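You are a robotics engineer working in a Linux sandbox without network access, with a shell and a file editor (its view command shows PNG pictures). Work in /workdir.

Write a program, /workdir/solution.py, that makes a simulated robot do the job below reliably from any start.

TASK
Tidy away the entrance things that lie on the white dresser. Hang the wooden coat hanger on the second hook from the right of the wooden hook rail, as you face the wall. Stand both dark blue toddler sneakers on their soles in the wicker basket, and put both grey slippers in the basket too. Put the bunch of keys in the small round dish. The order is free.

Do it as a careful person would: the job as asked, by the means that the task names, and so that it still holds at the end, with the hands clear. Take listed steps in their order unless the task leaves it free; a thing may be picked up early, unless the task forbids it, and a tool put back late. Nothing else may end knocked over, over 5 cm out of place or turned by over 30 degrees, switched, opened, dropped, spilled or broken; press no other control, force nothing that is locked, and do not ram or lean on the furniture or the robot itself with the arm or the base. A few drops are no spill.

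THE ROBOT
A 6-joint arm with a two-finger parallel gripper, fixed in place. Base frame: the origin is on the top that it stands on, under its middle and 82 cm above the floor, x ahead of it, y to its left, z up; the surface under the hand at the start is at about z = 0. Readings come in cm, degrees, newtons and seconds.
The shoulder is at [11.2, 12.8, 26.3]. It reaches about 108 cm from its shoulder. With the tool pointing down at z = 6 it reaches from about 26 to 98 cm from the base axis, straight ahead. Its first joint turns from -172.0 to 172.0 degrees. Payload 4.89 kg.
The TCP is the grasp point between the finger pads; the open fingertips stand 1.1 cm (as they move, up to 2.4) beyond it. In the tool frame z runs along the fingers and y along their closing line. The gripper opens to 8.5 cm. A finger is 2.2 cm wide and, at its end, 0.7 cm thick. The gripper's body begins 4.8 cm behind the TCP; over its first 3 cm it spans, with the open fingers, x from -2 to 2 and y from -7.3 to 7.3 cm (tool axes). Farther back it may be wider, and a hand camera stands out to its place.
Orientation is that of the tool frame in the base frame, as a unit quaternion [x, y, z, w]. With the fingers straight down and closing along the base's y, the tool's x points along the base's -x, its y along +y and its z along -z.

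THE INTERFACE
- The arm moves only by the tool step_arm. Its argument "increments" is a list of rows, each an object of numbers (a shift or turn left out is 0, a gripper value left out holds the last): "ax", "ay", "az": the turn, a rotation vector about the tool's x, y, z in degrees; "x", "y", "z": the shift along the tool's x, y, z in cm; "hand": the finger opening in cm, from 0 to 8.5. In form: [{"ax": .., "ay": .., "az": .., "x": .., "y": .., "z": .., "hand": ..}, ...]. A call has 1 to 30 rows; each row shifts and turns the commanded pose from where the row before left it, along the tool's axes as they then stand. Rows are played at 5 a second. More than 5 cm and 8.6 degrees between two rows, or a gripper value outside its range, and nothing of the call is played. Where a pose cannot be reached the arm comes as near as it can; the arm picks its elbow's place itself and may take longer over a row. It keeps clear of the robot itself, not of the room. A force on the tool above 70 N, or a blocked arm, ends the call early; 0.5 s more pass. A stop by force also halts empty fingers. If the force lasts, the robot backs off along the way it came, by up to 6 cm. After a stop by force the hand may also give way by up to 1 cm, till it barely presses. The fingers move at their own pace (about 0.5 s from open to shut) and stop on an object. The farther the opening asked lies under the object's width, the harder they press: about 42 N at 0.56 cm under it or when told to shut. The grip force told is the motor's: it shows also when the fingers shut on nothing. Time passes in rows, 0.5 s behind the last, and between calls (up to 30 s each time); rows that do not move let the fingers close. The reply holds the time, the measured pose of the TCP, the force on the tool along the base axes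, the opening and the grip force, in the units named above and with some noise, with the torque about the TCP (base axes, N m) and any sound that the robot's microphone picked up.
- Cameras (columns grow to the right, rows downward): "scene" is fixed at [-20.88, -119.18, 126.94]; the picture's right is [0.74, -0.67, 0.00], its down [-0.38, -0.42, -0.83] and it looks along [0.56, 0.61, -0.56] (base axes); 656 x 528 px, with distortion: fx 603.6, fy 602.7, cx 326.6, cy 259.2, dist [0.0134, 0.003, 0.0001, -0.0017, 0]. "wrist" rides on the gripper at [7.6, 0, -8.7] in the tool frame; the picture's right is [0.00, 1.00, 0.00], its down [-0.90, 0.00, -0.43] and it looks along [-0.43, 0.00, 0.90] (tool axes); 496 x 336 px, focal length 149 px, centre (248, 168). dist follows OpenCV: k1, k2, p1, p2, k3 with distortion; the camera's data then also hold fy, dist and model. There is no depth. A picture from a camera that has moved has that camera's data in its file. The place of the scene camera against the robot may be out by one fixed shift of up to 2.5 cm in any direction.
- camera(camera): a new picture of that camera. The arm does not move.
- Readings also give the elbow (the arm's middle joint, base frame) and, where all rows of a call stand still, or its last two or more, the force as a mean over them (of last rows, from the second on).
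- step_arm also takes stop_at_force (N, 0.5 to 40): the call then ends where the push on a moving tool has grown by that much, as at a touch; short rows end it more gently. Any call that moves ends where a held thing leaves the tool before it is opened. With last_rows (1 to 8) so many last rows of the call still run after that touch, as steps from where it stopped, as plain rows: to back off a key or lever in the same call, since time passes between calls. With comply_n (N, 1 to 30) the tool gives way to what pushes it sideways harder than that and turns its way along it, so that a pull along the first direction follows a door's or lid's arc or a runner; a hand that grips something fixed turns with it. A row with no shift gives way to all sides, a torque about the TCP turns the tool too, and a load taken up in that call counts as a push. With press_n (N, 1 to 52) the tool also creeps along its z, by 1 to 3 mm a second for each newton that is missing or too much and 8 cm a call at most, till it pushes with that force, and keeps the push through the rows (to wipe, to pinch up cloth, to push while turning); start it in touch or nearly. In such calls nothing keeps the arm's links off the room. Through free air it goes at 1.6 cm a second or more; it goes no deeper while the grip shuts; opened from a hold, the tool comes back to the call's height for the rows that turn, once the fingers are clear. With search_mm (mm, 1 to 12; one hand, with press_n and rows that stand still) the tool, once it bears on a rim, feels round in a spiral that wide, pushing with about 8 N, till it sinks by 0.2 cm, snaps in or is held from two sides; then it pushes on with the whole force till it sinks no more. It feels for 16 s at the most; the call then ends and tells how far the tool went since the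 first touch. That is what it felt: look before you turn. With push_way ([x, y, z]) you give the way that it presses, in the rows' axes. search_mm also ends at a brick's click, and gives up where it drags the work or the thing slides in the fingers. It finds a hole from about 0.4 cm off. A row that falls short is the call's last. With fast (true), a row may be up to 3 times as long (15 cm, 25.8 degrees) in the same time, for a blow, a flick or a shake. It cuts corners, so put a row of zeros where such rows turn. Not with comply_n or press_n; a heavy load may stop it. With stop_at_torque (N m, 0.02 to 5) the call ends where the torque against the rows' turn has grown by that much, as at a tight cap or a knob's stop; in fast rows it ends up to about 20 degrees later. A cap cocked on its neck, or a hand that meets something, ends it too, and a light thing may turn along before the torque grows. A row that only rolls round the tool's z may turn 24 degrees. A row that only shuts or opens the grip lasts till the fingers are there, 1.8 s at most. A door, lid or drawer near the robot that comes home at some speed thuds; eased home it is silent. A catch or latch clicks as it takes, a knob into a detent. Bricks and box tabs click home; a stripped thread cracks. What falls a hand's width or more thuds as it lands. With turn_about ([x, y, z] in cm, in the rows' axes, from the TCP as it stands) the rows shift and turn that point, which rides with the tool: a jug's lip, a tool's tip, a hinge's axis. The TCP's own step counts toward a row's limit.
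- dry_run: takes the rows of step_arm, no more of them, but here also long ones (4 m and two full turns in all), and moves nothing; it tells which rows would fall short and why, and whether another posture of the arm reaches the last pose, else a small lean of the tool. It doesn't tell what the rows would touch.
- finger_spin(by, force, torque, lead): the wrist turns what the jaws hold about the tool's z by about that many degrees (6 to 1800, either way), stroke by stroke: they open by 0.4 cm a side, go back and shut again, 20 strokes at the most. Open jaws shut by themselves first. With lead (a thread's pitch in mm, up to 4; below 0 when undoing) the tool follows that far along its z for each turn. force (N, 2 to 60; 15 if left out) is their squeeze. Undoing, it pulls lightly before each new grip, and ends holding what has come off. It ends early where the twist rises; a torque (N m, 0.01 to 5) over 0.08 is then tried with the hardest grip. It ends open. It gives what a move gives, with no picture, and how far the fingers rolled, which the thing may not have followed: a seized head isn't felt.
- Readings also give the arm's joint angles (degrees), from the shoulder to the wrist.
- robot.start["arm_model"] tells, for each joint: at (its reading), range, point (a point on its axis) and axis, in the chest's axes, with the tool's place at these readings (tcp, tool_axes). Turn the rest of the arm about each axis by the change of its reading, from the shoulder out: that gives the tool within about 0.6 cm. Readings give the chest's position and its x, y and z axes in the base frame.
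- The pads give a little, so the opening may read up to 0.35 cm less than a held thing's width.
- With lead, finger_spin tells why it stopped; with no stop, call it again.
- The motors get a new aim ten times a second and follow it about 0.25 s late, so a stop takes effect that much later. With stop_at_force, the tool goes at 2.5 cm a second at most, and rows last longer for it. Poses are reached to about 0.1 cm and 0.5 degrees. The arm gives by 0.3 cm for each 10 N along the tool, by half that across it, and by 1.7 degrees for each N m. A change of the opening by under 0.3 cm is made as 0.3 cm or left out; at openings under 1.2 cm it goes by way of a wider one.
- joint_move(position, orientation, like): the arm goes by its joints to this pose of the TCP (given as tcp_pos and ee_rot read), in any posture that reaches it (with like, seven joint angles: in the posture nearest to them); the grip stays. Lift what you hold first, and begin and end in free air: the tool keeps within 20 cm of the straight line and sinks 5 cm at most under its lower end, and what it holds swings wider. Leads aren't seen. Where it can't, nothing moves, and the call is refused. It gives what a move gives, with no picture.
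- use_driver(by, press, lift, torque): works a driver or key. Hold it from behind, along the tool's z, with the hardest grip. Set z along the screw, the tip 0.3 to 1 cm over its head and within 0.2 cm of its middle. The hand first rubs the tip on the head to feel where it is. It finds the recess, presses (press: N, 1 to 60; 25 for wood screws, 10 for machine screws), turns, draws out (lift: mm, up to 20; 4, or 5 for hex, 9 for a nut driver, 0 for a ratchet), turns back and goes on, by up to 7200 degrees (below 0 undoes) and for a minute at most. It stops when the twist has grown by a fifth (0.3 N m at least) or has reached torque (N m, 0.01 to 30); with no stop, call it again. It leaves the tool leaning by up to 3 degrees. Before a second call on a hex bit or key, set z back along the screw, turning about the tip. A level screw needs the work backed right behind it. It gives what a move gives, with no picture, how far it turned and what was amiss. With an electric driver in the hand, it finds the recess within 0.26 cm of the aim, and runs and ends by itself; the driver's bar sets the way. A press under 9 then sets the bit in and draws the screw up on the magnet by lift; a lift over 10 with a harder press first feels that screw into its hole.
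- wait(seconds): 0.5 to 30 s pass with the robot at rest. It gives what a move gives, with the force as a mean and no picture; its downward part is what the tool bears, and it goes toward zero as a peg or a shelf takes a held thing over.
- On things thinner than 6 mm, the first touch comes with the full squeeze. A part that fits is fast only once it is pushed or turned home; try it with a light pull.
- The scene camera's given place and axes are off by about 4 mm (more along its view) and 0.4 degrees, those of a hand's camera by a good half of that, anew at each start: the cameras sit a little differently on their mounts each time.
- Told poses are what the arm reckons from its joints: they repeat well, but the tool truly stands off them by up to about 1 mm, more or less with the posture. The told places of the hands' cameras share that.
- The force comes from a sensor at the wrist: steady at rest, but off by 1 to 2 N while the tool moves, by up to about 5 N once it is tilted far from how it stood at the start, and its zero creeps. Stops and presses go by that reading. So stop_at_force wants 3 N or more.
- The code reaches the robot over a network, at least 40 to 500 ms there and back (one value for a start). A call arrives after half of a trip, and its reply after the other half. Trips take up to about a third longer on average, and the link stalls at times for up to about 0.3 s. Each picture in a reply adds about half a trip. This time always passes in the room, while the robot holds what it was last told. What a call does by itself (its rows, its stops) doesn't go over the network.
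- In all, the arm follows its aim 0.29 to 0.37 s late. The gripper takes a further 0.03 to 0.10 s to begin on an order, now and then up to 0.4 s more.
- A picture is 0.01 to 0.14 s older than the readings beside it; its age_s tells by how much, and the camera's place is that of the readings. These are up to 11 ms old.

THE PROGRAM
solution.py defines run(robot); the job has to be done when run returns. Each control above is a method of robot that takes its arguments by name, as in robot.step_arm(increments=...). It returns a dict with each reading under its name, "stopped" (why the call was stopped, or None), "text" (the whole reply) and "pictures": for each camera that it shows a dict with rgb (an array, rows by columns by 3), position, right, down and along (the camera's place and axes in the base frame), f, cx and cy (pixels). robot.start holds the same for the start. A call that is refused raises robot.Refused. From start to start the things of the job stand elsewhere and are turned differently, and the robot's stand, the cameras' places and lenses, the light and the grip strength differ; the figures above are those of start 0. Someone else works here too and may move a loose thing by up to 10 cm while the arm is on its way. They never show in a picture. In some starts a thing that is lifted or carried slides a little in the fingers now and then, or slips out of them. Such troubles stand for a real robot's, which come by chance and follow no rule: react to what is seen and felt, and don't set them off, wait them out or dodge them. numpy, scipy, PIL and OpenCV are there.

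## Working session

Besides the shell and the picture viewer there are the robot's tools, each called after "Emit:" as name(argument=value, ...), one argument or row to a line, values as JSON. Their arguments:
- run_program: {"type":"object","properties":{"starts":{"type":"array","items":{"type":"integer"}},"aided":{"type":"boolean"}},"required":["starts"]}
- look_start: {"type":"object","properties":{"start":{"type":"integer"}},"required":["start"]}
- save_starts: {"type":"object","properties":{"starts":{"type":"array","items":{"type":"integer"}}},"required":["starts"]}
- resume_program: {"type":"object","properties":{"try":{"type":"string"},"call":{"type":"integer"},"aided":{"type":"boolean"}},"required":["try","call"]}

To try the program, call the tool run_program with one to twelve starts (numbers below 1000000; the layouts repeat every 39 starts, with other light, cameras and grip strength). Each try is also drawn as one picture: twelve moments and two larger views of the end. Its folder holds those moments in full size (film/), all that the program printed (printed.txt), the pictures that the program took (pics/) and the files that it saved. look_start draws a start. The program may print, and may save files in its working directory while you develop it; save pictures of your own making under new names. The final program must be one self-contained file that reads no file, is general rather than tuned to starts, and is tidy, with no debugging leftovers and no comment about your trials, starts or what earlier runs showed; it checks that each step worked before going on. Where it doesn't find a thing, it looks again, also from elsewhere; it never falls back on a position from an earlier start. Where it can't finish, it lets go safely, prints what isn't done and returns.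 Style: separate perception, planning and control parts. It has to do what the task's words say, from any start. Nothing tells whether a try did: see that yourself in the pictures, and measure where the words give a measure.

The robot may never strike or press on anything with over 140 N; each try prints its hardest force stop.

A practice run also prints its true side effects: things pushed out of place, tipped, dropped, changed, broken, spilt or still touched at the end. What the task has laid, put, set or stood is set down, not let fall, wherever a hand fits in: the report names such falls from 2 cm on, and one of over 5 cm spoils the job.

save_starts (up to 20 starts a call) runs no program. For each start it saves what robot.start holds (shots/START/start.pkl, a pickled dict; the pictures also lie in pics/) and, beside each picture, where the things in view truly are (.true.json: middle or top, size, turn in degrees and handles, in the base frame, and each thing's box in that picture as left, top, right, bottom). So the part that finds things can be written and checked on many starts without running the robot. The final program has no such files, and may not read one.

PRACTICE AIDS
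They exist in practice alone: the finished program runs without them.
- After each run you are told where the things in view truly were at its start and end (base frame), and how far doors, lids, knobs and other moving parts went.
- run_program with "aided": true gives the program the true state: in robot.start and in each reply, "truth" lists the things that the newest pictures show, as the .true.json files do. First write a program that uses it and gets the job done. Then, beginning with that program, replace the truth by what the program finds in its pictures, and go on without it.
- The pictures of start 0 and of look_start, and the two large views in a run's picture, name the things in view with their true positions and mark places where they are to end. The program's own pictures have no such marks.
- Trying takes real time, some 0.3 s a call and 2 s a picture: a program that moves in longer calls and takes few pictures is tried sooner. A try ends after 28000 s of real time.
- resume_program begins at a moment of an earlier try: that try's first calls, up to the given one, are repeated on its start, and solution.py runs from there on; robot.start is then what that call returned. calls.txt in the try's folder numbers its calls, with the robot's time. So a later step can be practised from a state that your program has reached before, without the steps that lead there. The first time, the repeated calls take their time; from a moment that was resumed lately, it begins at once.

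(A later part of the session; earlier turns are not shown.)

```bash
cd /workdir/dev; cat src/20_things.py; sed -n 1,330p src/30_perception.py
```

```text
# =============================================================================
# The things: each in its own frame, with the origin under its middle
# =============================================================================

@dataclass
class Solid:
    """A convex piece of a thing.  With facing, a patch seen from that side only."""
    colour: str
    corners: np.ndarray
    facing: tuple = None
    weight: float = 1.0
    outlined: bool = True                    # whether its edge stands out


@dataclass
class Wire:
    """A thin piece of a thing."""
    colour: str
    points: np.ndarray
    radius: float
    weight: float = 1.0
    outlined = True
    facing = None


@dataclass(eq=False)
class Kind:
    """A kind of thing: its pieces for perception and its bulk for planning."""
    name: str
    pieces: list                             # later ones cover earlier ones
    balls: np.ndarray = None                 # rows of x, y, z, radius
    rests: tuple = (Pose(),)                 # the ways in which it can lie
    cell: float = 0.8                        # how finely it has to be searched for
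    period: float = 360.0                    # the turn after which it looks the same
    convincing: float = 0.45                 # the score from which on a sighting counts
    soft_width: float = 0.0                  # a grip narrower than this squashes it

    @property
    def corners(self):
        return np.vstack([piece.corners for piece in self.pieces
                          if isinstance(piece, Solid) and piece.outlined])

    def squashed(self, axis, opening):
        """Its shape between fingers that close along an axis of its own frame."""
        if opening >= self.soft_width:
            return self
        middle = self.corners.mean(0)
        squash = (1 - opening / self.soft_width) * np.outer(axis, axis)
        return replace(self, pieces=[
            replace(piece, corners=piece.corners - (piece.corners - middle) @ squash)
            for piece in self.pieces])


def ball_row(start, end, radius, count):
    return np.c_[np.linspace(start, end, count), np.full(count, radius)]


def mirrored(*points):
    """The points and their images on the other side of y = 0."""
    return np.vstack([points, np.multiply(points, (1, -1, 1))])


def block(xs, ys, zs):
    return np.array(list(itertools.product(xs, ys, zs)), float)


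def slab(*outline, thickness=1.4):
    return np.array([[x, y, z] for z in (0, thickness) for x, y in outline], float)


def arc(centre, radius, start=0, end=360, count=25):
    return np.array([np.add(centre, radius * heading(a)) for a in np.linspace(start, end, count)])


def rounded(half_x, half_y, radius, z):
    """The outline of a level rectangle with round corners."""
    return np.vstack([arc((x * (half_x - radius), y * (half_y - radius), z), radius, a, a + 90, 5)
                      for x, y, a in ((1, 1, 0), (-1, 1, 90), (-1, -1, 180), (1, -1, 270))])


def shoe_rests(half_width, height):
    """A shoe on its sole, on either side, and upside down."""
    on_side = [Pose(half_width * UP, rot_x(96 * way) @ rot_z(5 * way)) @ Pose(-height / 2 * UP)
               for way in (1, -1)]
    return Pose(), *on_side, Pose((0, 0, height - 1), rot_x(180) @ rot_y(-15))


SNEAKER = Kind("sneaker", [
    Solid("navy", mirrored((-7.2, 0.5, 0.4), (-6.3, 1.9, 0), (-4.8, 2.1, 0), (-0.5, 2.1, 0),
                           (-7.2, 0.7, 2.9), (-6.0, 1.7, 2.8), (-4.0, 2.0, 3.0), (-0.7, 2.1, 3.4),
                           (-6.6, 0.5, 5.9), (-5.6, 1.3, 5.4), (-2.5, 1.8, 5.4), (-2.3, 0.9, 7.1),
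                           (-0.1, 1.3, 5.2))),
    Solid("navy", mirrored((-1.2, 2.0, 0), (1.5, 2.7, 0), (3.2, 3.2, 0), (5.3, 2.9, 0.2),
                           (6.5, 2.0, 0.2), (7.3, 0.8, 0.4), (7.2, 0.8, 2.1), (6.5, 1.5, 2.5),
                           (4.5, 2.3, 2.5), (2.8, 2.8, 2.2), (4.6, 0.9, 3.3), (2.0, 1.2, 3.8),
                           (-0.8, 2.0, 3.5), (-1.2, 1.1, 5.7))),
    Solid("any", mirrored((-6.6, 0.5, 5.9), (-5.6, 1.3, 5.4), (-2.6, 1.5, 5.4), (-2.3, 0.9, 7.1),
                          (-0.8, 0.9, 5.7)), facing=(0, 0, 1), weight=0)],
    np.vstack([ball_row((-5.2, 0, 2.2), (-1.5, 0, 2.2), 2.2, 3),
               ball_row((-5.0, 0, 4.1), (-1.5, 0, 5.0), 2.0, 3),
               ball_row((3.2, -1.3, 1.9), (3.2, 1.3, 1.9), 1.9, 2),
               [[1.0, 0, 2.7, 2.7], [5.6, 0, 1.8, 1.8]]]),
    shoe_rests(2.6, 7.2))

SLIPPER = Kind("slipper", [
    Solid("grey", mirrored((-7.5, 0.7, 0.4), (-6.7, 1.6, 0), (-5.3, 2.1, 0), (-1.1, 1.9, 0),
                           (-7.0, 0.6, 3.4), (-6.5, 1.6, 3.2), (-4.5, 2.1, 3.0), (-1.5, 1.9, 3.5),
                           (-0.3, 0.7, 4.3))),
    Solid("grey", mirrored((-1.0, 1.8, 0), (1.7, 2.6, 0), (3.8, 2.8, 0), (5.8, 2.4, 0.3),
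                           (7.1, 1.6, 0.4), (7.7, 0.5, 0.4), (7.4, 0.6, 1.7), (6.4, 1.7, 2.1),
                           (3.9, 2.5, 2.1), (3.6, 0.8, 2.9), (-0.9, 1.8, 3.6), (-0.3, 0.8, 4.4))),
    Solid("dark", mirrored((-6.6, 0.6, 3.3), (-6.2, 1.2, 3.2), (-4.4, 1.6, 2.9), (-2.0, 1.45, 3.1),
                           (-1.0, 0.9, 4.1), (-0.1, 0.3, 4.4)), facing=(0, 0, 1), weight=2),
    Solid("dark", mirrored((-7.4, 0.6, 0), (-6.7, 1.6, 0), (1.7, 2.5, 0), (3.8, 2.7, 0),
                           (5.8, 2.3, 0), (7.5, 0.6, 0.2)), facing=(0, 0, -1))],
    np.vstack([ball_row((-5.6, 0, 2.0), (0.5, 0, 2.3), 2.05, 4),
               [[3.2, 1.2, 1.6, 1.6], [3.2, -1.2, 1.6, 1.6], [6.0, 0, 1.5, 1.5]]]),
    shoe_rests(2.3, 4.4), soft_width=4.3)

KEY_RING, KEY_RING_RADIUS = np.array([-2.2, 0.0, 0.0]), 1.3
KEY_LENGTH, KEY_FAN, KEYS_HEIGHT = 5.7, (-30, 0, 30), 0.7


def key_bunch(heads):
    """Three keys that fan out from a ring: (colour, angle) of each head, the lowest first."""
    blades = [Wire("metal" if angle else "brass",
                   KEY_RING + np.outer((3.0, KEY_LENGTH), heading(angle)) + 0.35 * UP, 0.38)
              for angle in KEY_FAN]
    heads = [Solid(colour, Pose(KEY_RING, rot_z(angle)).world(
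        rounded(1.15, 1.12, 0.4, 0.25 + 0.2 * level) + (1.75, 0, 0)), weight=float(colour != "any"))
        for level, (colour, angle) in enumerate(heads)]
    ring = Wire("metal", arc(KEY_RING + 0.3 * UP, KEY_RING_RADIUS, 80, 280, 9), 0.1, weight=0.4)
    around = Solid("white", arc((0, 0, 0), 6), weight=0.8, outlined=False)
    balls = np.array([[-2.4, 0, 0.4, 1.1], [-0.7, 1.1, 0.4, 1.2], [-0.7, -1.1, 0.4, 1.2],
                      [2.2, 2.5, 0.4, 0.7], [2.2, -2.5, 0.4, 0.7], [2.9, 0, 0.4, 0.7]])
    return Kind("keys", [around, ring, *blades, *heads], balls, cell=0.4, convincing=0.38)


KEYS = key_bunch([("blue", -30), ("any", 0), ("dark", 30)])
KEYS_OVERTURNED = key_bunch([("dark", -30), ("any", 0), ("blue", 30)])

DISH_RADIUS, DISH_HEIGHT = 5.5, 2.4
DISH_FLOOR_RADIUS, DISH_FLOOR = 3.0, 0.8
DISH = Kind("dish", [
    Solid("smooth", arc((0, 0, DISH_HEIGHT), DISH_RADIUS - 0.5), weight=0.4, outlined=False),
    Wire("line", arc((0, 0, DISH_HEIGHT), DISH_RADIUS, count=37), 0.4)],
    np.vstack([np.c_[arc((0, 0, 1.9), DISH_RADIUS - 0.5, count=31), np.full(31, 0.6)],
               [0, 0, -3, 4]]), cell=0.5, period=1.0)

HANGER_LOOP, HANGER_LOOP_RADIUS = np.array([0.0, 8.7, 0.7]), 2.7      # its wire hook
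HANGER_SLOPE, HANGER_THICKNESS = 31.5, 1.4
HANGER_OVERTURNED = Pose((0, 0, HANGER_THICKNESS), rot_y(180))
HANGER_ARM = slab((2.6, 2.6), (4.6, 1.5), (17.9, -7.3), (16.6, -9.7), (2.6, -1.85))
HANGER_BAR = np.array([[-16.1, -11.05, 0.7], [16.1, -11.05, 0.7]])
HANGER = Kind("hanger", [
    Wire("line", np.vstack([[0, 3.2, 0.7], [0, 5.0, 0.7],
                             arc(HANGER_LOOP, HANGER_LOOP_RADIUS, -55, 195, 12)]), 0.25),
    Wire("wood", HANGER_BAR, 0.48, weight=0.6),
    Solid("wood", HANGER_ARM), Solid("wood", HANGER_ARM * (-1, 1, 1)),
    Solid("wood", slab((0, 3.1), (3, 2.4), (3, -1.85), (-3, -1.85), (-3, 2.4)))],
    np.vstack([ball_row((-16.8, -8.3, 0.7), (-2, 0.8, 0.7), 1.5, 7),
               ball_row((16.8, -8.3, 0.7), (2, 0.8, 0.7), 1.5, 7),
               ball_row((-15.5, -11.1, 0.7), (15.5, -11.1, 0.7), 0.7, 11),
               np.c_[arc(HANGER_LOOP, HANGER_LOOP_RADIUS, -45, 180, 6), np.full(6, 0.4)]]),
    (Pose(), HANGER_OVERTURNED), convincing=0.35)
HANGER_CLOSE_UP = replace(HANGER, pieces=[replace(HANGER.pieces[0], radius=0.3, weight=3.0),
                                          *HANGER.pieces[1:]])        # its wire counts for more


def hanger_arm(out):
    """The middle of the hanger's arm, so far out to one side."""
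    drop = (np.abs(out) - 5) * np.tan(np.radians(HANGER_SLOPE))
    return np.stack(np.broadcast_arrays(out, np.minimum(-0.98 - drop, 0.6), 0.7), -1)


BASKET_FLOOR, BASKET_HEIGHT, BASKET_FLARE = 0.8, 13.0, 5.0
BASKET_INSIDE = np.array([15.1, 9.6])        # half the size of its floor
BASKET_OUTSIDE = np.array([18.0, 12.0])      # half the size over its rim
BASKET = Kind("basket", [Solid("wicker", np.vstack([
    rounded(*BASKET_OUTSIDE - 1.8, 2.5, 0), rounded(*BASKET_OUTSIDE, 3.5, BASKET_HEIGHT - 0.6)]))],
    ball_row((-7, 0, 6), (7, 0, 6), 11, 3), cell=1.5, period=180.0, convincing=0.55)

CLUTTER_HEIGHT = 8.0                         # nothing else on the dresser is higher

# The rail's frame lies on the wall, under the rail's middle at the height of the
# dresser's top: x runs to the right and y into the wall.
HOOK_PLACES = 13.93 * np.arange(-2, 3)
HOOK_PRONG = np.array([[0, -8.45, 69.85], [0, -5.7, 66.7], [0, -4.7, 66.05], [0, -3.95, 65.85],
                       [0, -2.1, 66.2]])
HOOK_BELOW = np.array([[0, -6.05, 63.7], [0, -6.0, 62.5], [0, -5.2, 61.5], [0, -4.2, 61.3],
                       [0, -3.4, 61.65], [0, -2.1, 62.7]])
RAIL = Kind("rail", [
    Solid("wood", block((-34.3, 34.3), (-2.2, -0.5), (60.3, 69.75))),
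    *[Solid("black", block((x - 0.8, x + 0.8), (-2.2,), (62.15, 66.7))) for x in HOOK_PLACES],
    *[Wire("black", wire + (x, 0, 0), 0.38) for x in HOOK_PLACES
      for wire in (HOOK_PRONG, HOOK_BELOW)]],
    ball_row((-30, -3, 65), (30, -3, 65), 5, 9), convincing=0.38)
RAIL_FROM_BASKET = Pose((-6.9, 19.9, 0))     # where to begin looking for it
HANGING = 0.0, -4.2, 63.7, 0.0               # the hanger at rest, as hanger_at takes it


def hanger_at(hook, overturned, x, y, z, swing, skew=0.0):
    """The hanger with its loop's middle at x, y, z of a hook, and its foot swung from the wall."""
    axes = rot_z(skew) @ rot_x(90 - swing) @ rot_y(180 * overturned)
    return hook @ Pose(np.array([-x if overturned else x, y, z]) - axes @ HANGER_LOOP, axes)


# =============================================================================
# Perception: fitting the shapes of the things to pictures of the wrist camera
# =============================================================================

def ramp(value, zero, one):
    return np.clip((value - zero) / (one - zero), 0, 1)


@dataclass
class Pixels:
    """What is known of each pixel of a picture."""
    light: np.ndarray            # 1 is as light as the dresser's top nearby
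    red: np.ndarray              # the logs of red and of blue over green
    blue: np.ndarray

    def neutral(self, width, glow=0.0):
        """How colourless it is, leaving out a warm glow such as wicker casts."""
        warmth = np.clip((self.red - self.blue) / 2, 0, glow)
        return ramp(np.hypot(self.red - warmth, self.blue + warmth), 2 * width, width)

    def contrast(self):
        light = np.log(cv2.GaussianBlur(self.light, (0, 0), 0.6))
        return cv2.morphologyEx(light, cv2.MORPH_GRADIENT, np.ones((3, 3), np.uint8))

    def lines(self):
        """The depth of thin dark lines, and the steepness of steps."""
        light = np.log(self.light)
        filled = cv2.morphologyEx(light, cv2.MORPH_CLOSE, np.ones((5, 5), np.uint8))
        steep = np.hypot(cv2.Sobel(filled, -1, 1, 0), cv2.Sobel(filled, -1, 0, 1)) / 8
        return cv2.GaussianBlur(filled - light + steep, (0, 0), 0.5)


COLOURS = {                      # how well a pixel suits each colour, from 0 to 1
    "any": lambda p: np.ones_like(p.light),
    "white": lambda p: ramp(p.light, 0.5, 0.85) * p.neutral(0.07),
    "smooth": lambda p: ramp(p.light, 0.5, 0.8) * p.neutral(0.07) * ramp(p.contrast(), 0.14, 0.05),
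    "grey": lambda p: ramp(p.light, 0.3, 0.45) * ramp(p.light, 1.0, 0.78) * p.neutral(0.07, 0.05),
    "dark": lambda p: ramp(p.light, 0.55, 0.3) * p.neutral(0.13),
    "black": lambda p: ramp(p.light, 0.5, 0.25) * ramp(p.red, 0.28, 0.12),
    "clutter": lambda p: np.maximum(ramp(p.light, 0.4, 0.28), 1 - p.neutral(0.12))
    * (1 - COLOURS["wicker"](p)) * (1 - COLOURS["wood"](p)),
    "metal": lambda p: ramp(p.light, 0.95, 0.55),
    "line": lambda p: 1 - 0.02 / np.maximum(p.lines() + 0.005, 0.02),
    "navy": lambda p: (ramp(p.light, 0.72, 0.45) * ramp(p.blue, -0.05, 0.08)
                       * ramp(p.red, -0.25, -0.1)),
    "blue": lambda p: ramp(p.blue - p.red, 0.05, 0.3) * ramp(p.blue, 0, 0.1),
    "brass": lambda p: ramp(p.red - p.blue, 0.05, 0.3),
    "wicker": lambda p: (ramp(p.blue, -0.1, -0.27) * ramp(p.red, 0.03, 0.13)
                         * ramp(p.red + p.blue, 0.25, 0.05)),
    "wood": lambda p: (ramp(p.red, 0.07, 0.2) * ramp(p.red, 0.9, 0.65) * ramp(p.blue, 0.02, -0.07)
                       * ramp(p.red + p.blue, -0.15, -0.03)),
    "grain": lambda p: COLOURS["wood"](p) * ramp(p.red + 0.75 * p.blue, 0.02, 0.12),
}


class View:
    """A picture with its camera, freed of colour cast, and what the robot hides in it."""

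    def __init__(self, picture, robot_balls):
        self.frame = Pose(picture["position"],
                          np.c_[picture["right"], picture["down"], picture["along"]])
        self.focal = float(picture["f"])
        self.centre = np.array([picture["cx"], picture["cy"]], float) - 0.5
        rgb = np.asarray(picture["rgb"], np.float32) + 8
        self.free = self._free_pixels(rgb.shape[:2], robot_balls)
        self.pixels = self._balanced(rgb)
        self._maps = {}

    def _free_pixels(self, shape, robot_balls):
        free = np.ones(shape, np.uint8)
        corners = unit(np.vstack([block((-1, 1), (-1, 1), (-1, 1)), np.eye(3), -np.eye(3)]))
        for *middle, radius in robot_balls:
            local = self.frame.local(middle + 1.15 * radius * corners)
            if local[:, 2].min() > 0.3:
                pixels = self.project(self.frame.world(local)).clip(-5000, 5000)
                cv2.fillConvexPoly(free, cv2.convexHull(pixels.astype(np.int32)), 0)
        return cv2.erode(free, np.ones((3, 3), np.uint8)).astype(np.float32)

    def _balanced(self, rgb):
        light = rgb.mean(2)
        soft = cv2.GaussianBlur(rgb, (0, 0), 0.7)
        tint = np.log(soft[..., ::2] / soft[..., 1:2])
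        bright = (self.free > 0) & (light > np.median(light[self.free > 0])) & (light < 250)
        cast = np.zeros(2, np.float32)
        for reach in (0.16, 0.1, 0.06, 0.04):
            near = bright & (np.abs(tint - cast).max(2) < reach)
            if near.sum() > 200:
                cast = np.median(tint[near], axis=0)
        plain = np.where(np.abs(tint - cast).max(2) < 0.08, soft.mean(2), 0) * self.free
        white = np.percentile(plain[plain > 0], 75) if plain.any() else light.max()
        nearby = cv2.morphologyEx(cv2.medianBlur(plain.astype(np.float32), 5), cv2.MORPH_CLOSE,
                                  np.ones((61, 61), np.uint8))
        nearby = cv2.GaussianBlur(nearby.clip(0.7 * white, 1.25 * white), (0, 0), 8)
        return Pixels(light / nearby, tint[..., 0] - cast[0], tint[..., 1] - cast[1])

    def project(self, points):
        local = self.frame.local(points)
        return self.centre + self.focal * local[..., :2] / np.maximum(local[..., 2:], 0.05)

    def depth(self, points):
        return self.frame.local(points)[..., 2]

    def suits(self, colour):
        """Per pixel: how well it suits the colour, its lightness and warmth, and if it counts."""
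        if colour not in self._maps:
            p = self.pixels
            layers = COLOURS[colour](p), np.log(p.light), (p.red - p.blue) / 2, self.free
            self._maps[colour] = np.dstack(layers).astype(np.float32)
        return self._maps[colour]

    def sample(self, colour, pixels):
        """The values of suits at a table of pixels, with lightness and warmth as a pair."""
        values = cv2.remap(self.suits(colour), pixels.astype(np.float32), None, cv2.INTER_LINEAR)
        return values[..., 0], values[..., 1:3], values[..., 3]


@dataclass
class Probes:
    """Points of a thing at which a view is asked whether it shows the thing there."""
    colour: str
    points: np.ndarray           # in the thing's frame
    weights: np.ndarray
    outward: np.ndarray = None   # on an outline: the way out of it in the picture,
    inner: np.ndarray = None     # and how many pixels inward the middle lies
    thin: bool = False


class Outline:
    """The outline of a convex piece in a view."""

    def __init__(self, view, pose, corners):
        pixels = view.project(pose.world(corners)).clip(-3000, 3000)
        order = cv2.convexHull(pixels.astype(np.float32), returnPoints=False).ravel()
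        self.corners, self.pixels = corners[order], pixels[order]
        self.sides = np.roll(self.pixels, -1, 0) - self.pixels
        self.outward = unit(self.sides[:, ::-1] * (1, -1))

    def inset(self, pixels):
        """How far inside it each pixel lies."""
        return ((self.pixels - pixels[:, None]) * self.outward).sum(2).min(1)

    def spread(self):
        """Points evenly along it, with the way out at each."""
        marks = np.r_[0, np.cumsum(np.linalg.norm(self.sides, axis=1) + 1e-9)]
        count = int(np.clip(marks[-1] / 3, 12, 70))
        at = np.interp((np.arange(count) + 0.5) / count * marks[-1], marks, range(len(marks)))
        index, share = at.astype(int), (at % 1)[:, None]
        points = (1 - share) * self.corners[index] + share * np.roll(self.corners, -1, 0)[index]
        return points, self.outward[index]


def wire_probes(view, pose, wire):
    marks = np.r_[0, np.cumsum(np.linalg.norm(np.diff(wire.points, axis=0), axis=1))]
    count = int(np.clip(marks[-1] / 0.7, 4, 24))
    at = (np.arange(count) + 0.5) / count * marks[-1]
    points, ahead = (np.column_stack([np.interp(s, marks, axis) for axis in wire.points.T])
                     for s in (at, at + 0.05))
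    eye = pose.local(view.frame.p)
    side = unit(np.cross(ahead - points, eye - points)) * wire.radius
    rims = np.vstack([points + side, points - side])
    across = view.project(pose.world(rims)) - view.project(pose.world(np.vstack([points] * 2)))
    return Probes(wire.colour, rims, np.full(2 * count, wire.weight * marks[-1] / count),
                  unit(across), np.linalg.norm(across, axis=1), thin=True)


def probes_of(kind, view, pose):
    """The probes along a thing's visible outlines and over its faces."""
    eye = pose.local(view.frame.p)
    shown = [piece for piece in kind.pieces if piece.facing is None
             or unit(eye - piece.corners.mean(0)) @ piece.facing > 0.2]
    outlines = [Outline(view, pose, piece.corners) if isinstance(piece, Solid) else None
                for piece in shown]
    found = []
    for index, (piece, outline) in enumerate(zip(shown, outlines)):
        if outline is None:
            groups = [wire_probes(view, pose, piece)]
        else:
            points, outward = outline.spread()
            length = np.linalg.norm(np.roll(points, 1, 0) - points, axis=1) * piece.weight
            middle = points.mean(0)
            inner = ((view.project(pose.world(points)) - view.project(pose.world(middle)))
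                     * outward).sum(1)
            face = middle + (points - middle) * np.resize((0.8, 0.3, 0.6), len(points))[:, None]
            groups = [Probes(piece.colour, points, length * piece.outlined, outward, inner),
                      Probes(piece.colour, face, length)]
        for probes in groups:
            pixels = view.project(pose.world(probes.points))
            for other, cover in enumerate(outlines):
                merges = shown[other].colour == piece.colour and probes.outward is not None
                hides = other > index and shown[other].colour != piece.colour
                if cover is not None and other != index and (merges or hides):
                    ahead = pixels if probes.outward is None else pixels + probes.outward
                    probes.weights[cover.inset(ahead) > 0.3] = 0
            if probes.weights.any():
                found.append(probes)
    return found


def agreement(kind, views, pose, shifts, turns, slack):
    """How well the views show the thing, for poses near pose, and how much of it they see.

    The poses are given as shifts and turns in the thing's frame; slack (cm) is
    how far from an outline its two sides are compared.
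    """
    sums = np.zeros((2, 2, len(shifts)))     # of outlines and faces: score and weight
    most_seen = 0.0
    for view in views:
        total = seen = 0.0
        nearness = min(1.0, 30 / cdist(pose.world(kind.balls[:, :3]), [view.frame.p]).min())
        for probes in probes_of(kind, view, pose):
            points = pose.world(probes.points @ turns.transpose(0, 2, 1) + shifts[:, None])
            pixels, depth = view.project(points), view.depth(pose.world(probes.points))
            weights = probes.weights * (depth > 2) * nearness
            if probes.outward is None:
                score, _, free = view.sample(probes.colour, pixels)
            else:
                reach = np.maximum(slack * view.focal / np.maximum(depth, 2), 1.0)[:, None]
                inward = np.minimum(probes.inner[:, None], np.inf if probes.thin else reach)
                suits, tone, free = view.sample(probes.colour, pixels - inward * probes.outward)
                beyond, tone_beyond, free_beyond = view.sample(
                    probes.colour, pixels + np.maximum(2 * reach - inward, reach) * probes.outward)
                step = np.linalg.norm(tone - tone_beyond, axis=-1)
                score = 0.5 * (suits - beyond) + 0.6 * suits * step / (step + 0.25)
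                free = free * free_beyond
            sums[int(probes.outward is None)] += (score * free) @ weights, free @ weights
            total += weights.sum()
            seen += free.mean(0) @ weights
        most_seen = max(most_seen, seen / (total + 1e-9))
    outline, face = sums[:, 0] / (sums[:, 1] + 3)
    return 0.7 * outline + 0.3 * face, most_seen


@dataclass
class Sighting:
    """Where a thing seems to be, how well the pictures agree, and how much of it they show."""
    kind: Kind
    pose: Pose
    score: float
    seen: float

    @property
    def balls(self):
        return placed(self.kind.balls, self.pose)

    @property
    def floor(self):
        """The height of its lowest point."""
        return float(self.pose.world(self.kind.corners)[:, 2].min())

    @property
    def middle(self):
        return self.balls[:, :3].mean(0)

    def convincing(self, strictness=1.0):
        return self.score > strictness * self.kind.convincing and self.seen > 0.4

    def overlaps(self, other):
        return ball_gap(self.balls, other.balls) < -1.0


ANY_WAY = np.diag([0.6, 0.6, 0.6, 4, 4, 3])  # shifts and turns of a thing that rests on no surface


def level_freedom(pose, shift, turn):
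    """Shifts and turns, in a thing's frame, that slide it over a level surface."""
    x, y, z = pose.R
    return np.array([[*x * shift, 0, 0, 0], [*y * shift, 0, 0, 0], [0, 0, 0, *z * turn]])


def settling_freedom(pose):
    """How a thing may shift and tip as it is let go."""
    return np.vstack([level_freedom(pose, 0.6, 4), [*pose.R[2] * 0.3, 0, 0, 0],
                      [0, 0, 0, 10, 0, 0], [0, 0, 0, 0, 4, 0]])


def clearest(views, points, count=3):
    """The few views that show the points from nearest and most fully."""
    def worth(view):
        free = view.sample("any", view.project(points)[None])[2] * (view.depth(points) > 2)
        return free.mean() ** 2 / np.linalg.norm(points.mean(0) - view.frame.p) ** 2

    return sorted(views, key=worth, reverse=True)[:count]


def judge(kind, views, pose, slack=0.0):
    """The sighting of a thing at just that pose."""
    views = clearest(views, pose.world(kind.balls[:, :3]))
    score, seen = agreement(kind, views, pose, np.zeros((1, 3)), np.eye(3)[None], slack)
    return Sighting(kind, pose, float(score[0]), seen)


def refine(kind, views, pose, freedom, rounds=8, caution=0.0):
    """Improve a pose along the rows of freedom (shift and turn), each a typical error.

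    With caution, each such error that it departs by has to gain that much score.
    """
    views = clearest(views, pose.world(kind.balls[:, :3]))
    random = np.random.default_rng(0)
    count = 40 * len(freedom)
    spread, departure = np.eye(len(freedom)), np.zeros(len(freedom))
    for _ in range(rounds):
        draws = random.standard_normal((count, len(freedom))) @ spread
        draws[0] = 0
        steps = draws @ freedom
        turns = Rotation.from_rotvec(steps[:, 3:], degrees=True).as_matrix()
        slack = 0.6 * np.linalg.norm(steps[:, :3].std(0))
        scores, _ = agreement(kind, views, pose, steps[:, :3], turns, slack)
        scores -= caution * np.hypot(0.5, departure + draws).sum(1)
        elite = draws[np.argsort(-scores)[:count // 8]]
        departure += elite.mean(0)
        step = elite.mean(0) @ freedom
        pose = pose @ Pose(step[:3], Rotation.from_rotvec(step[3:], degrees=True).as_matrix())
        spread = np.linalg.cholesky(0.75 * np.cov(elite.T) + 0.22 * spread.T @ spread).T
    return judge(kind, views, pose)


def seen_from_above(views, colour, points, steepness=4, doubt=0.02):
    """The mean of how well the views suit a colour at a table of points.

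    Steep views count most, and doubt counts as a view that says no.
    """
    total, count = 0.0, doubt
    for view in views:
        suits, _, free = view.sample(colour, view.project(points))
        weight = free * np.maximum(unit(view.frame.p - points)[..., 2], 0) ** steepness
        weight = weight * (view.depth(points) > 2)
        total, count = total + suits * weight, count + weight
    return (total / count).astype(np.float32)
```

```bash
cd /workdir/dev; sed -n 331,520p src/30_perception.py; cat src/35_scene.py
```

```text
def footprints(kind, pose, cell):
    """Per colour of a thing: a piece of it, its height, and the mask from above."""
    shapes = [(piece, pose.world(piece.corners if isinstance(piece, Solid) else piece.points))
              for piece in kind.pieces
              if piece.facing is None or (pose.R @ piece.facing)[2] > 0.5]
    half = int(max(np.abs(points[:, :2]).max() for _, points in shapes) / cell) + 4
    masks, looks = {}, {}
    for piece, points in shapes:
        mask = np.zeros((2 * half + 1,) * 2, np.uint8)
        cells = np.round(16 * (points[:, :2] / cell + half)).astype(np.int32)
        if isinstance(piece, Solid):
            cv2.fillConvexPoly(mask, cv2.convexHull(cells), 1, shift=4)
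        else:
            cv2.polylines(mask, [cells], False, 1, shift=4)
        masks = {colour: other & ~mask for colour, other in masks.items()} | {
            piece.colour: masks.get(piece.colour, 0) | mask}
        looks[piece.colour] = piece, points[:, 2].mean()
    return [(*looks[colour], mask) for colour, mask in masks.items() if mask.any()]


def proposals(kind, views, area, rest, cell, count):
    """Rough poses at which a thing, resting in one way, may lie on the floor of an area."""
    grid = area.floor(cell)
    yaws = np.arange(0, kind.period, 12)
    layers, scores = {}, []
    for yaw in yaws:
        score = 0
        for piece, height, mask in footprints(kind, Pose(R=rot_z(yaw)) @ rest, cell):
            if piece.colour not in layers:
                layers[piece.colour] = seen_from_above(views, piece.colour, grid + height * UP)
            ring = ndimage.binary_dilation(mask, iterations=3) & (mask == 0)
            kernel = piece.weight * (mask / mask.sum() - piece.outlined * ring / ring.sum())
            score = score + cv2.filter2D(layers[piece.colour], -1, kernel.astype(np.float32),
                                         borderType=cv2.BORDER_REPLICATE)
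        scores.append(score)
    scores = np.array(scores)
    peaks = np.argwhere((scores == ndimage.maximum_filter(scores, (7, 5, 5), mode="wrap"))
                        & (scores > 0.05))
    peaks = peaks[np.argsort(-scores[tuple(peaks.T)])][:count]
    return [Pose(grid[row, column], area.frame.R @ rot_z(yaws[turn])) @ rest
            for turn, row, column in peaks]


def distinct(sightings, taken=()):
    """The sightings that run neither into a better one nor into what is taken."""
    kept = []
    for sighting in sorted(sightings, key=lambda s: -s.score):
        if not any(sighting.overlaps(other) for other in [*kept, *taken]):
            kept.append(sighting)
    return kept


def search(kind, views, area, rests=(Pose(),), count=8):
    """Sightings of a kind of thing on the floor of an area, the best first."""
    rough = [refine(kind, views, pose, level_freedom(pose, 1.3 * kind.cell, 8), rounds=3)
             for rest in rests for pose in proposals(kind, views, area, rest, kind.cell, count)]
    rough.sort(key=lambda sighting: -sighting.score)
    return distinct([refine(kind, views, s.pose, level_freedom(s.pose, 0.6 * kind.cell, 4), 5)
                     for s in rough[:count // 2 + len(rests)]])


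def around(point, reach, height=0.0):
    """The square area about a point."""
    return Box(Pose((point[0], point[1], 0)), (-reach, -reach, height), (reach, reach, height))


def best(sightings):
    return max(sightings, key=lambda sighting: sighting.score)


def held_freedom(hold, pads, shifts, turns):
    """How a held thing may shift along the tool's axes, and turn about a point between the pads."""
    grip = hold.local(pads)
    return np.array([[*axis * size, 0, 0, 0] for axis, size in zip(hold.R, shifts)]
                    + [[*np.cross(grip, np.radians(axis * size)), *axis * size]
                       for axis, size in zip(hold.R, turns)])


def see_held_shoe(kind, view, tool, hold):
    """The sighting of a held shoe, which can slide along the pads and pivot between them."""
    def fit(start, caution):
        freedom = held_freedom(start, (0, 0, 0), (0.5, 0.15, 0.4), (2.0, 5.0, 1.5))
        return refine(kind, [view], tool @ start, freedom, 14, caution)

    stayed = fit(hold, 0.03)
    slid = best(fit(Pose((0, 0, 1), rot_y(pivot)) @ hold, 0.01) for pivot in (0, -14, -28, 14))
    return slid if slid.score > stayed.score + 0.05 else stayed


def see_held_hanger(view, tool, hold, taken):
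    """The sighting of the held hanger, which sags about the place where it was taken."""
    pads = Pose((0, 0, 2))
    starts = [pads @ Pose(R=rot_y(pivot)) @ pads.inverse() @ taken for pivot in range(-60, 25, 6)]
    return best(refine(HANGER_CLOSE_UP, [view], tool @ start,
                       held_freedom(start, pads.p, (0.4, 0.2, 0.3), (4, 3, 2.5)), 12, caution=0.006)
                for start in [hold, *starts])


def came_along(left, view, rise):
    """Whether a thing that was let go has followed the hand as that rose."""
    freedom = 2 * settling_freedom(left.pose)
    now = best(refine(left.kind, [view], left.pose.moved(share * rise * UP), freedom, rounds=12)
               for share in (0, 0.5, 1, 1.2))
    return now.convincing(0.8) and now.middle[2] - left.middle[2] > 0.5 * rise


def find_hanging(views, hook):
    """The hanger if it hangs on the hook, else None."""
    found = best(refine(HANGER, views, hanger_at(hook, overturned, *HANGING), ANY_WAY, rounds=12)
                 for overturned in (False, True))
    x, y, z = hook.local(found.pose.world(HANGER_LOOP))
    return found if found.convincing() and abs(x) < 2 and -7.5 < y and abs(z - 64) < 2 else None


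def search_fallen_hanger(views, area, height=36):
    """Sightings of the hanger however it lies or leans, from where several views all show wood.

    Pairs of such places are tried as twin points of its two arms.
    """
    grid = area.floor(1.0)
    wood = np.pad([seen_from_above(views, "grain", grid + z * UP, steepness=0, doubt=1.0)
                   for z in range(height)], 1)
    corner = area.frame @ Pose(np.subtract(area.low, 1))
    places = np.argwhere(wood >= 0.75 * wood.max())[:, ::-1]
    a, b = np.random.default_rng(0).choice(places, (2, 20000))
    span = np.linalg.norm(a - b, axis=1)
    a, b, span = (values[(span > 14) & (span < 34)][:4000] for values in (a, b, span))
    if not len(span):
        return []
    across = np.repeat(unit(a - b), 24, 0)
    angles = np.resize(np.arange(0, 360, 15), len(across))
    turns = Rotation.from_rotvec(across * angles[:, None], degrees=True)
    upward = turns.apply(unit(np.cross(across, (0.01, 0.02, 1))))
    axes = np.stack([across, upward, np.cross(across, upward)], -1)
    origins = np.repeat((a + b) / 2, 24, 0) - np.einsum(
        "nij,nj->ni", axes, np.repeat(hanger_arm(span / 2) * (0, 1, 1), 24, 0))
    shape = np.vstack([hanger_arm(np.linspace(-17, 17, 18)), np.linspace(*HANGER_BAR, 9)])
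    cells = np.rint(shape @ axes.transpose(0, 2, 1) + origins[:, None]).astype(int)
    scores = wood[tuple(cells[..., ::-1].clip(0, np.subtract(wood.shape, 1)).T)].mean(0)
    starts = []
    for index in np.argsort(-scores)[:300]:
        pose = corner @ Pose(origins[index], axes[index])
        if all(cdist(pose.world(shape), other.world(shape)).min(1).max() > 4 for other in starts):
            starts.append(pose)
    return [refine(HANGER, views, pose @ rest, ANY_WAY, rounds=14)
            for pose in starts[:5] for rest in HANGER.rests]


def find_rail(views, wall):
    """The best sighting of the rail on a wall that is roughly known."""
    starts = [wall @ Pose((x, y, 0)) for x in np.arange(-27.5, 28, 5.5) for y in (-5, 0, 5)]
    starts.sort(key=lambda pose: -judge(RAIL, views, pose, slack=3).score)
    return best(refine(RAIL, views, pose, level_freedom(pose, 2.5, 2)) for pose in starts[:3])


def measure_wall(views, wall):
    """The wall's frame from close views of the rail, allowing for a camera that nods a little."""
    freedom = np.vstack([level_freedom(wall, 0.35, 0.5), [0, 0, 0.25, 0, 0, 0]])
    rail = best(refine(RAIL, views, wall @ Pose((0, depth, 0)), freedom, rounds=10)
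                for depth in np.arange(-2.4, 2.5, 0.8))
    return Pose((*rail.pose.p[:2], 0), rail.pose.R)


def find_clutter(views, area, known):
    """Balls that fill what stands in an area besides the known things."""
    cell, heights = 1.6, np.arange(0.8, CLUTTER_HEIGHT - 1, 1.6)
    grid = area.floor(cell)
    top = np.zeros(grid.shape[:2])
    for below, height in zip([0, *heights], heights):
        points = grid + height * UP
        shown = empty = 0
        for view in views:
            suits, _, free = view.sample("clutter", view.project(points))
            counts = (free > 0.99) & (view.depth(points) > 2)
            shown, empty = shown + counts, empty + counts * (1 - suits)
        top[(shown >= 2) & (empty < 0.28 * shown) & (top == below)] = height
    top[~ndimage.binary_opening(top > 0, np.ones((2, 2)))] = 0
    balls = np.c_[(grid + top[..., None] * UP)[top > 0], np.full((top > 0).sum(), 0.9)]
    for thing in known:
        spans = np.linalg.norm(balls[:, None, :2] - thing[:, :2], axis=-1) - thing[:, 3]
        balls = balls[spans.min(1) > 2.0]
    return balls


# ---- What is known of the room ----------------------------------------------

@dataclass(eq=False)
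class Thing:
    """One of the things of the job."""
    kinds: tuple
    sighting: Sighting = None
    done: bool = False
    handled: bool = False                    # it has been let go, and may lie in any way

    @property
    def name(self):
        return self.kinds[0].name

    @property
    def pose(self):
        return self.sighting.pose

    def expect_at(self, pose):
        self.sighting = replace(self.sighting, pose=pose)


class Scene:
    """Where everything is, kept up to date from views."""

    def __init__(self):
        self.wall = None
        self.basket, self.dish = Thing((BASKET,)), Thing((DISH,))
        self.hanger, self.keys = Thing((HANGER,)), Thing((KEYS, KEYS_OVERTURNED))
        self.sneakers = [Thing((SNEAKER,)) for _ in range(2)]
        self.slippers = [Thing((SLIPPER,)) for _ in range(2)]
        self.shoes = self.slippers + self.sneakers
        self.loose = [self.hanger, *self.sneakers, *self.slippers, self.dish, self.keys]
        self.clutter = np.zeros((0, 4))
        self.keep_out = []                   # boxes in which a fallen thing may stand
        self.mirages = []                    # sightings that a closer look has refuted
        self.first_views, self.first_sightings = [], []

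    @property
    def hook(self):
        return self.wall @ Pose((HOOK_PLACES[-2], 0, 0))

    @property
    def dresser(self):
        return Box(self.wall, (-45, -80, 0), (80, -2, 0))

    @property
    def basket_floor(self):
        floor = self.basket.pose.moved(BASKET_FLOOR * UP)
        return Box(floor, (*-BASKET_INSIDE, 0), (*BASKET_INSIDE, 0))

    def sightings(self, *without):
        return [thing.sighting for thing in self.loose if thing.sighting and thing not in without]

    def in_basket(self, sighting):
        middle = self.basket.pose.local(sighting.middle)
        return bool((np.abs(middle[:2]) < BASKET_INSIDE).all() and middle[2] < BASKET_HEIGHT - 2)

    def is_stowed(self, shoe):
        """Sneakers have to stand on their soles, and slippers must leave them room for that."""
        if not self.in_basket(shoe.sighting):
            return False
        if shoe in self.sneakers:
            return shoe.pose.tilt < 20
        aside = np.abs(self.basket.pose.local(shoe.sighting.balls[:, :3])[:, 0]).min() > 6.5
        return aside or all(sneaker.done for sneaker in self.sneakers)

    def take_stock(self, views):
        """From views of the whole dresser, place all that is not known yet."""
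        self.follow_basket(views)
        for thing in self.loose:
            if thing.sighting is None:
                thing.sighting = self.best_sighting(thing, views, self.dresser)
        known = [self.basket.sighting, *self.sightings()]
        self.clutter = find_clutter(views, self.dresser, [sighting.balls for sighting in known])
        if not self.first_views:
            self.first_views, self.first_sightings = views, known

    def is_background(self, sighting):
        """Whether the first views show the same there, though nothing of the job lay there."""
        if any(sighting.overlaps(first) for first in self.first_sightings):
            return False
        return judge(sighting.kind, self.first_views, sighting.pose).score > 0.6 * sighting.score

    def cuts_basket(self, sighting):
        """Whether the thing would have to pass through the basket's side to lie there."""
        low = placed(sighting.balls, self.basket.pose.inverse())
        low = low[low[:, 2] < BASKET_HEIGHT - 3]
        beyond = (np.abs(low[:, :2]) - BASKET_INSIDE).max(1) - low[:, 2] * sin(BASKET_FLARE)
        return (beyond - low[:, 3] < -1.0).any() and (beyond + low[:, 3] > 2.5).any()

    def is_credible(self, thing, sighting):
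        if self.cuts_basket(sighting):
            return False
        if not thing.handled:                # a first sighting is always checked from closer by
            return sighting.convincing(1.0 if thing.sighting else 0.85)
        if self.in_basket(sighting):         # nothing in there could be mistaken for it
            return sighting.convincing(0.7)
        return sighting.convincing(0.9) and not self.is_background(sighting)

    def best_sighting(self, thing, views, area, guess=None):
        """The best credible sighting of a thing in an area, or None."""
        found = []
        if guess and thing is self.hanger and guess.middle[2] > 1.5:
            found.append(refine(HANGER, views, guess.pose, ANY_WAY / 2, caution=0.02))
        elif guess:
            found.append(refine(guess.kind, views, guess.pose, level_freedom(guess.pose, 0.6, 3)))
        if thing.handled and thing is self.hanger and len(views) > 2:
            found += [replace(s, score=s.score - 0.05) for s in search_fallen_hanger(views, area)
                      if s.middle[2] > 1.5 and s.floor > -1.5]       # lying flat is more likely
        if thing.handled:
            for kind in thing.kinds:
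                found += [s for s in search(kind, views, area, kind.rests) if not self.in_basket(s)]
                if area.distance(self.basket.pose.p) < BASKET_OUTSIDE[0]:
                    inside = search(kind, views, self.basket_floor, kind.rests)
                    found += filter(self.in_basket, inside)
        else:
            found += search(thing.kinds[0], views, area, count=6 if guess else 12)
        others = self.sightings(thing) + ([] if guess else self.mirages)
        taken = [s for s in others if s.kind in thing.kinds or not thing.handled and not guess]
        return next(iter(distinct([s for s in found if self.is_credible(thing, s)], taken)), None)

    def follow(self, thing, views, reach=16):
        """Find a thing near where it was.  True if it is there."""
        found = self.best_sighting(thing, views, around(thing.pose.p, reach), thing.sighting)
        if found and thing.handled and thing in self.shoes:
            freedom = settling_freedom(found.pose)
            settled = refine(found.kind, views, found.pose, freedom, caution=0.02)
            found = settled if settled.score > found.score + 0.06 else found
        thing.sighting = found or thing.sighting
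        return found is not None

    def confirm(self, thing, view):
        """Whether a close view shows a thing in its place, which it also corrects."""
        before = thing.sighting
        now = refine(before.kind, [view], before.pose, level_freedom(before.pose, 0.4, 3))
        shift, turn = before.pose.gap(now.pose)
        there = now.score > 0.7 * now.kind.convincing and shift < 1.2 and turn < 10
        if there:
            thing.sighting = now
        return there

    def confirm_basket(self, view):
        """Whether a view from just above the basket shows it in its place."""
        pose = self.basket.pose
        return refine(BASKET, [view], pose, level_freedom(pose, 0.4, 1), caution=0.03).score > 0.42

    def follow_basket(self, views):
        """Keep up with the basket, and with what is in it, if it has been moved."""
        before = self.basket.pose
        found = [refine(BASKET, views, before, level_freedom(before, 0.7, 1.5))]
        if not found[0].convincing():
            found += search(BASKET, views, around(before.p, 14), count=4)
        now = max(found, key=lambda sighting: sighting.score * (sighting.seen > 0.6))
        if not now.convincing(0.9) or now.seen < 0.6:
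            return
        if abs(wrap(now.pose.yaw - before.yaw)) > 90:
            now.pose = now.pose @ Pose(R=rot_z(180))
        if apart(now.pose.p, before.p) > 2:
            for shoe in self.shoes:
                if shoe.done:
                    shoe.expect_at(now.pose @ before.inverse() @ shoe.pose)
        self.basket.sighting = now

    def keys_are_in_dish(self, views):
        dish = self.dish.pose.p
        return any(s.convincing() and apart(s.pose.p, dish) < DISH_FLOOR_RADIUS
                   for kind in self.keys.kinds
                   for s in search(kind, views, around(dish, 4, DISH_FLOOR + 0.2), count=4))
```

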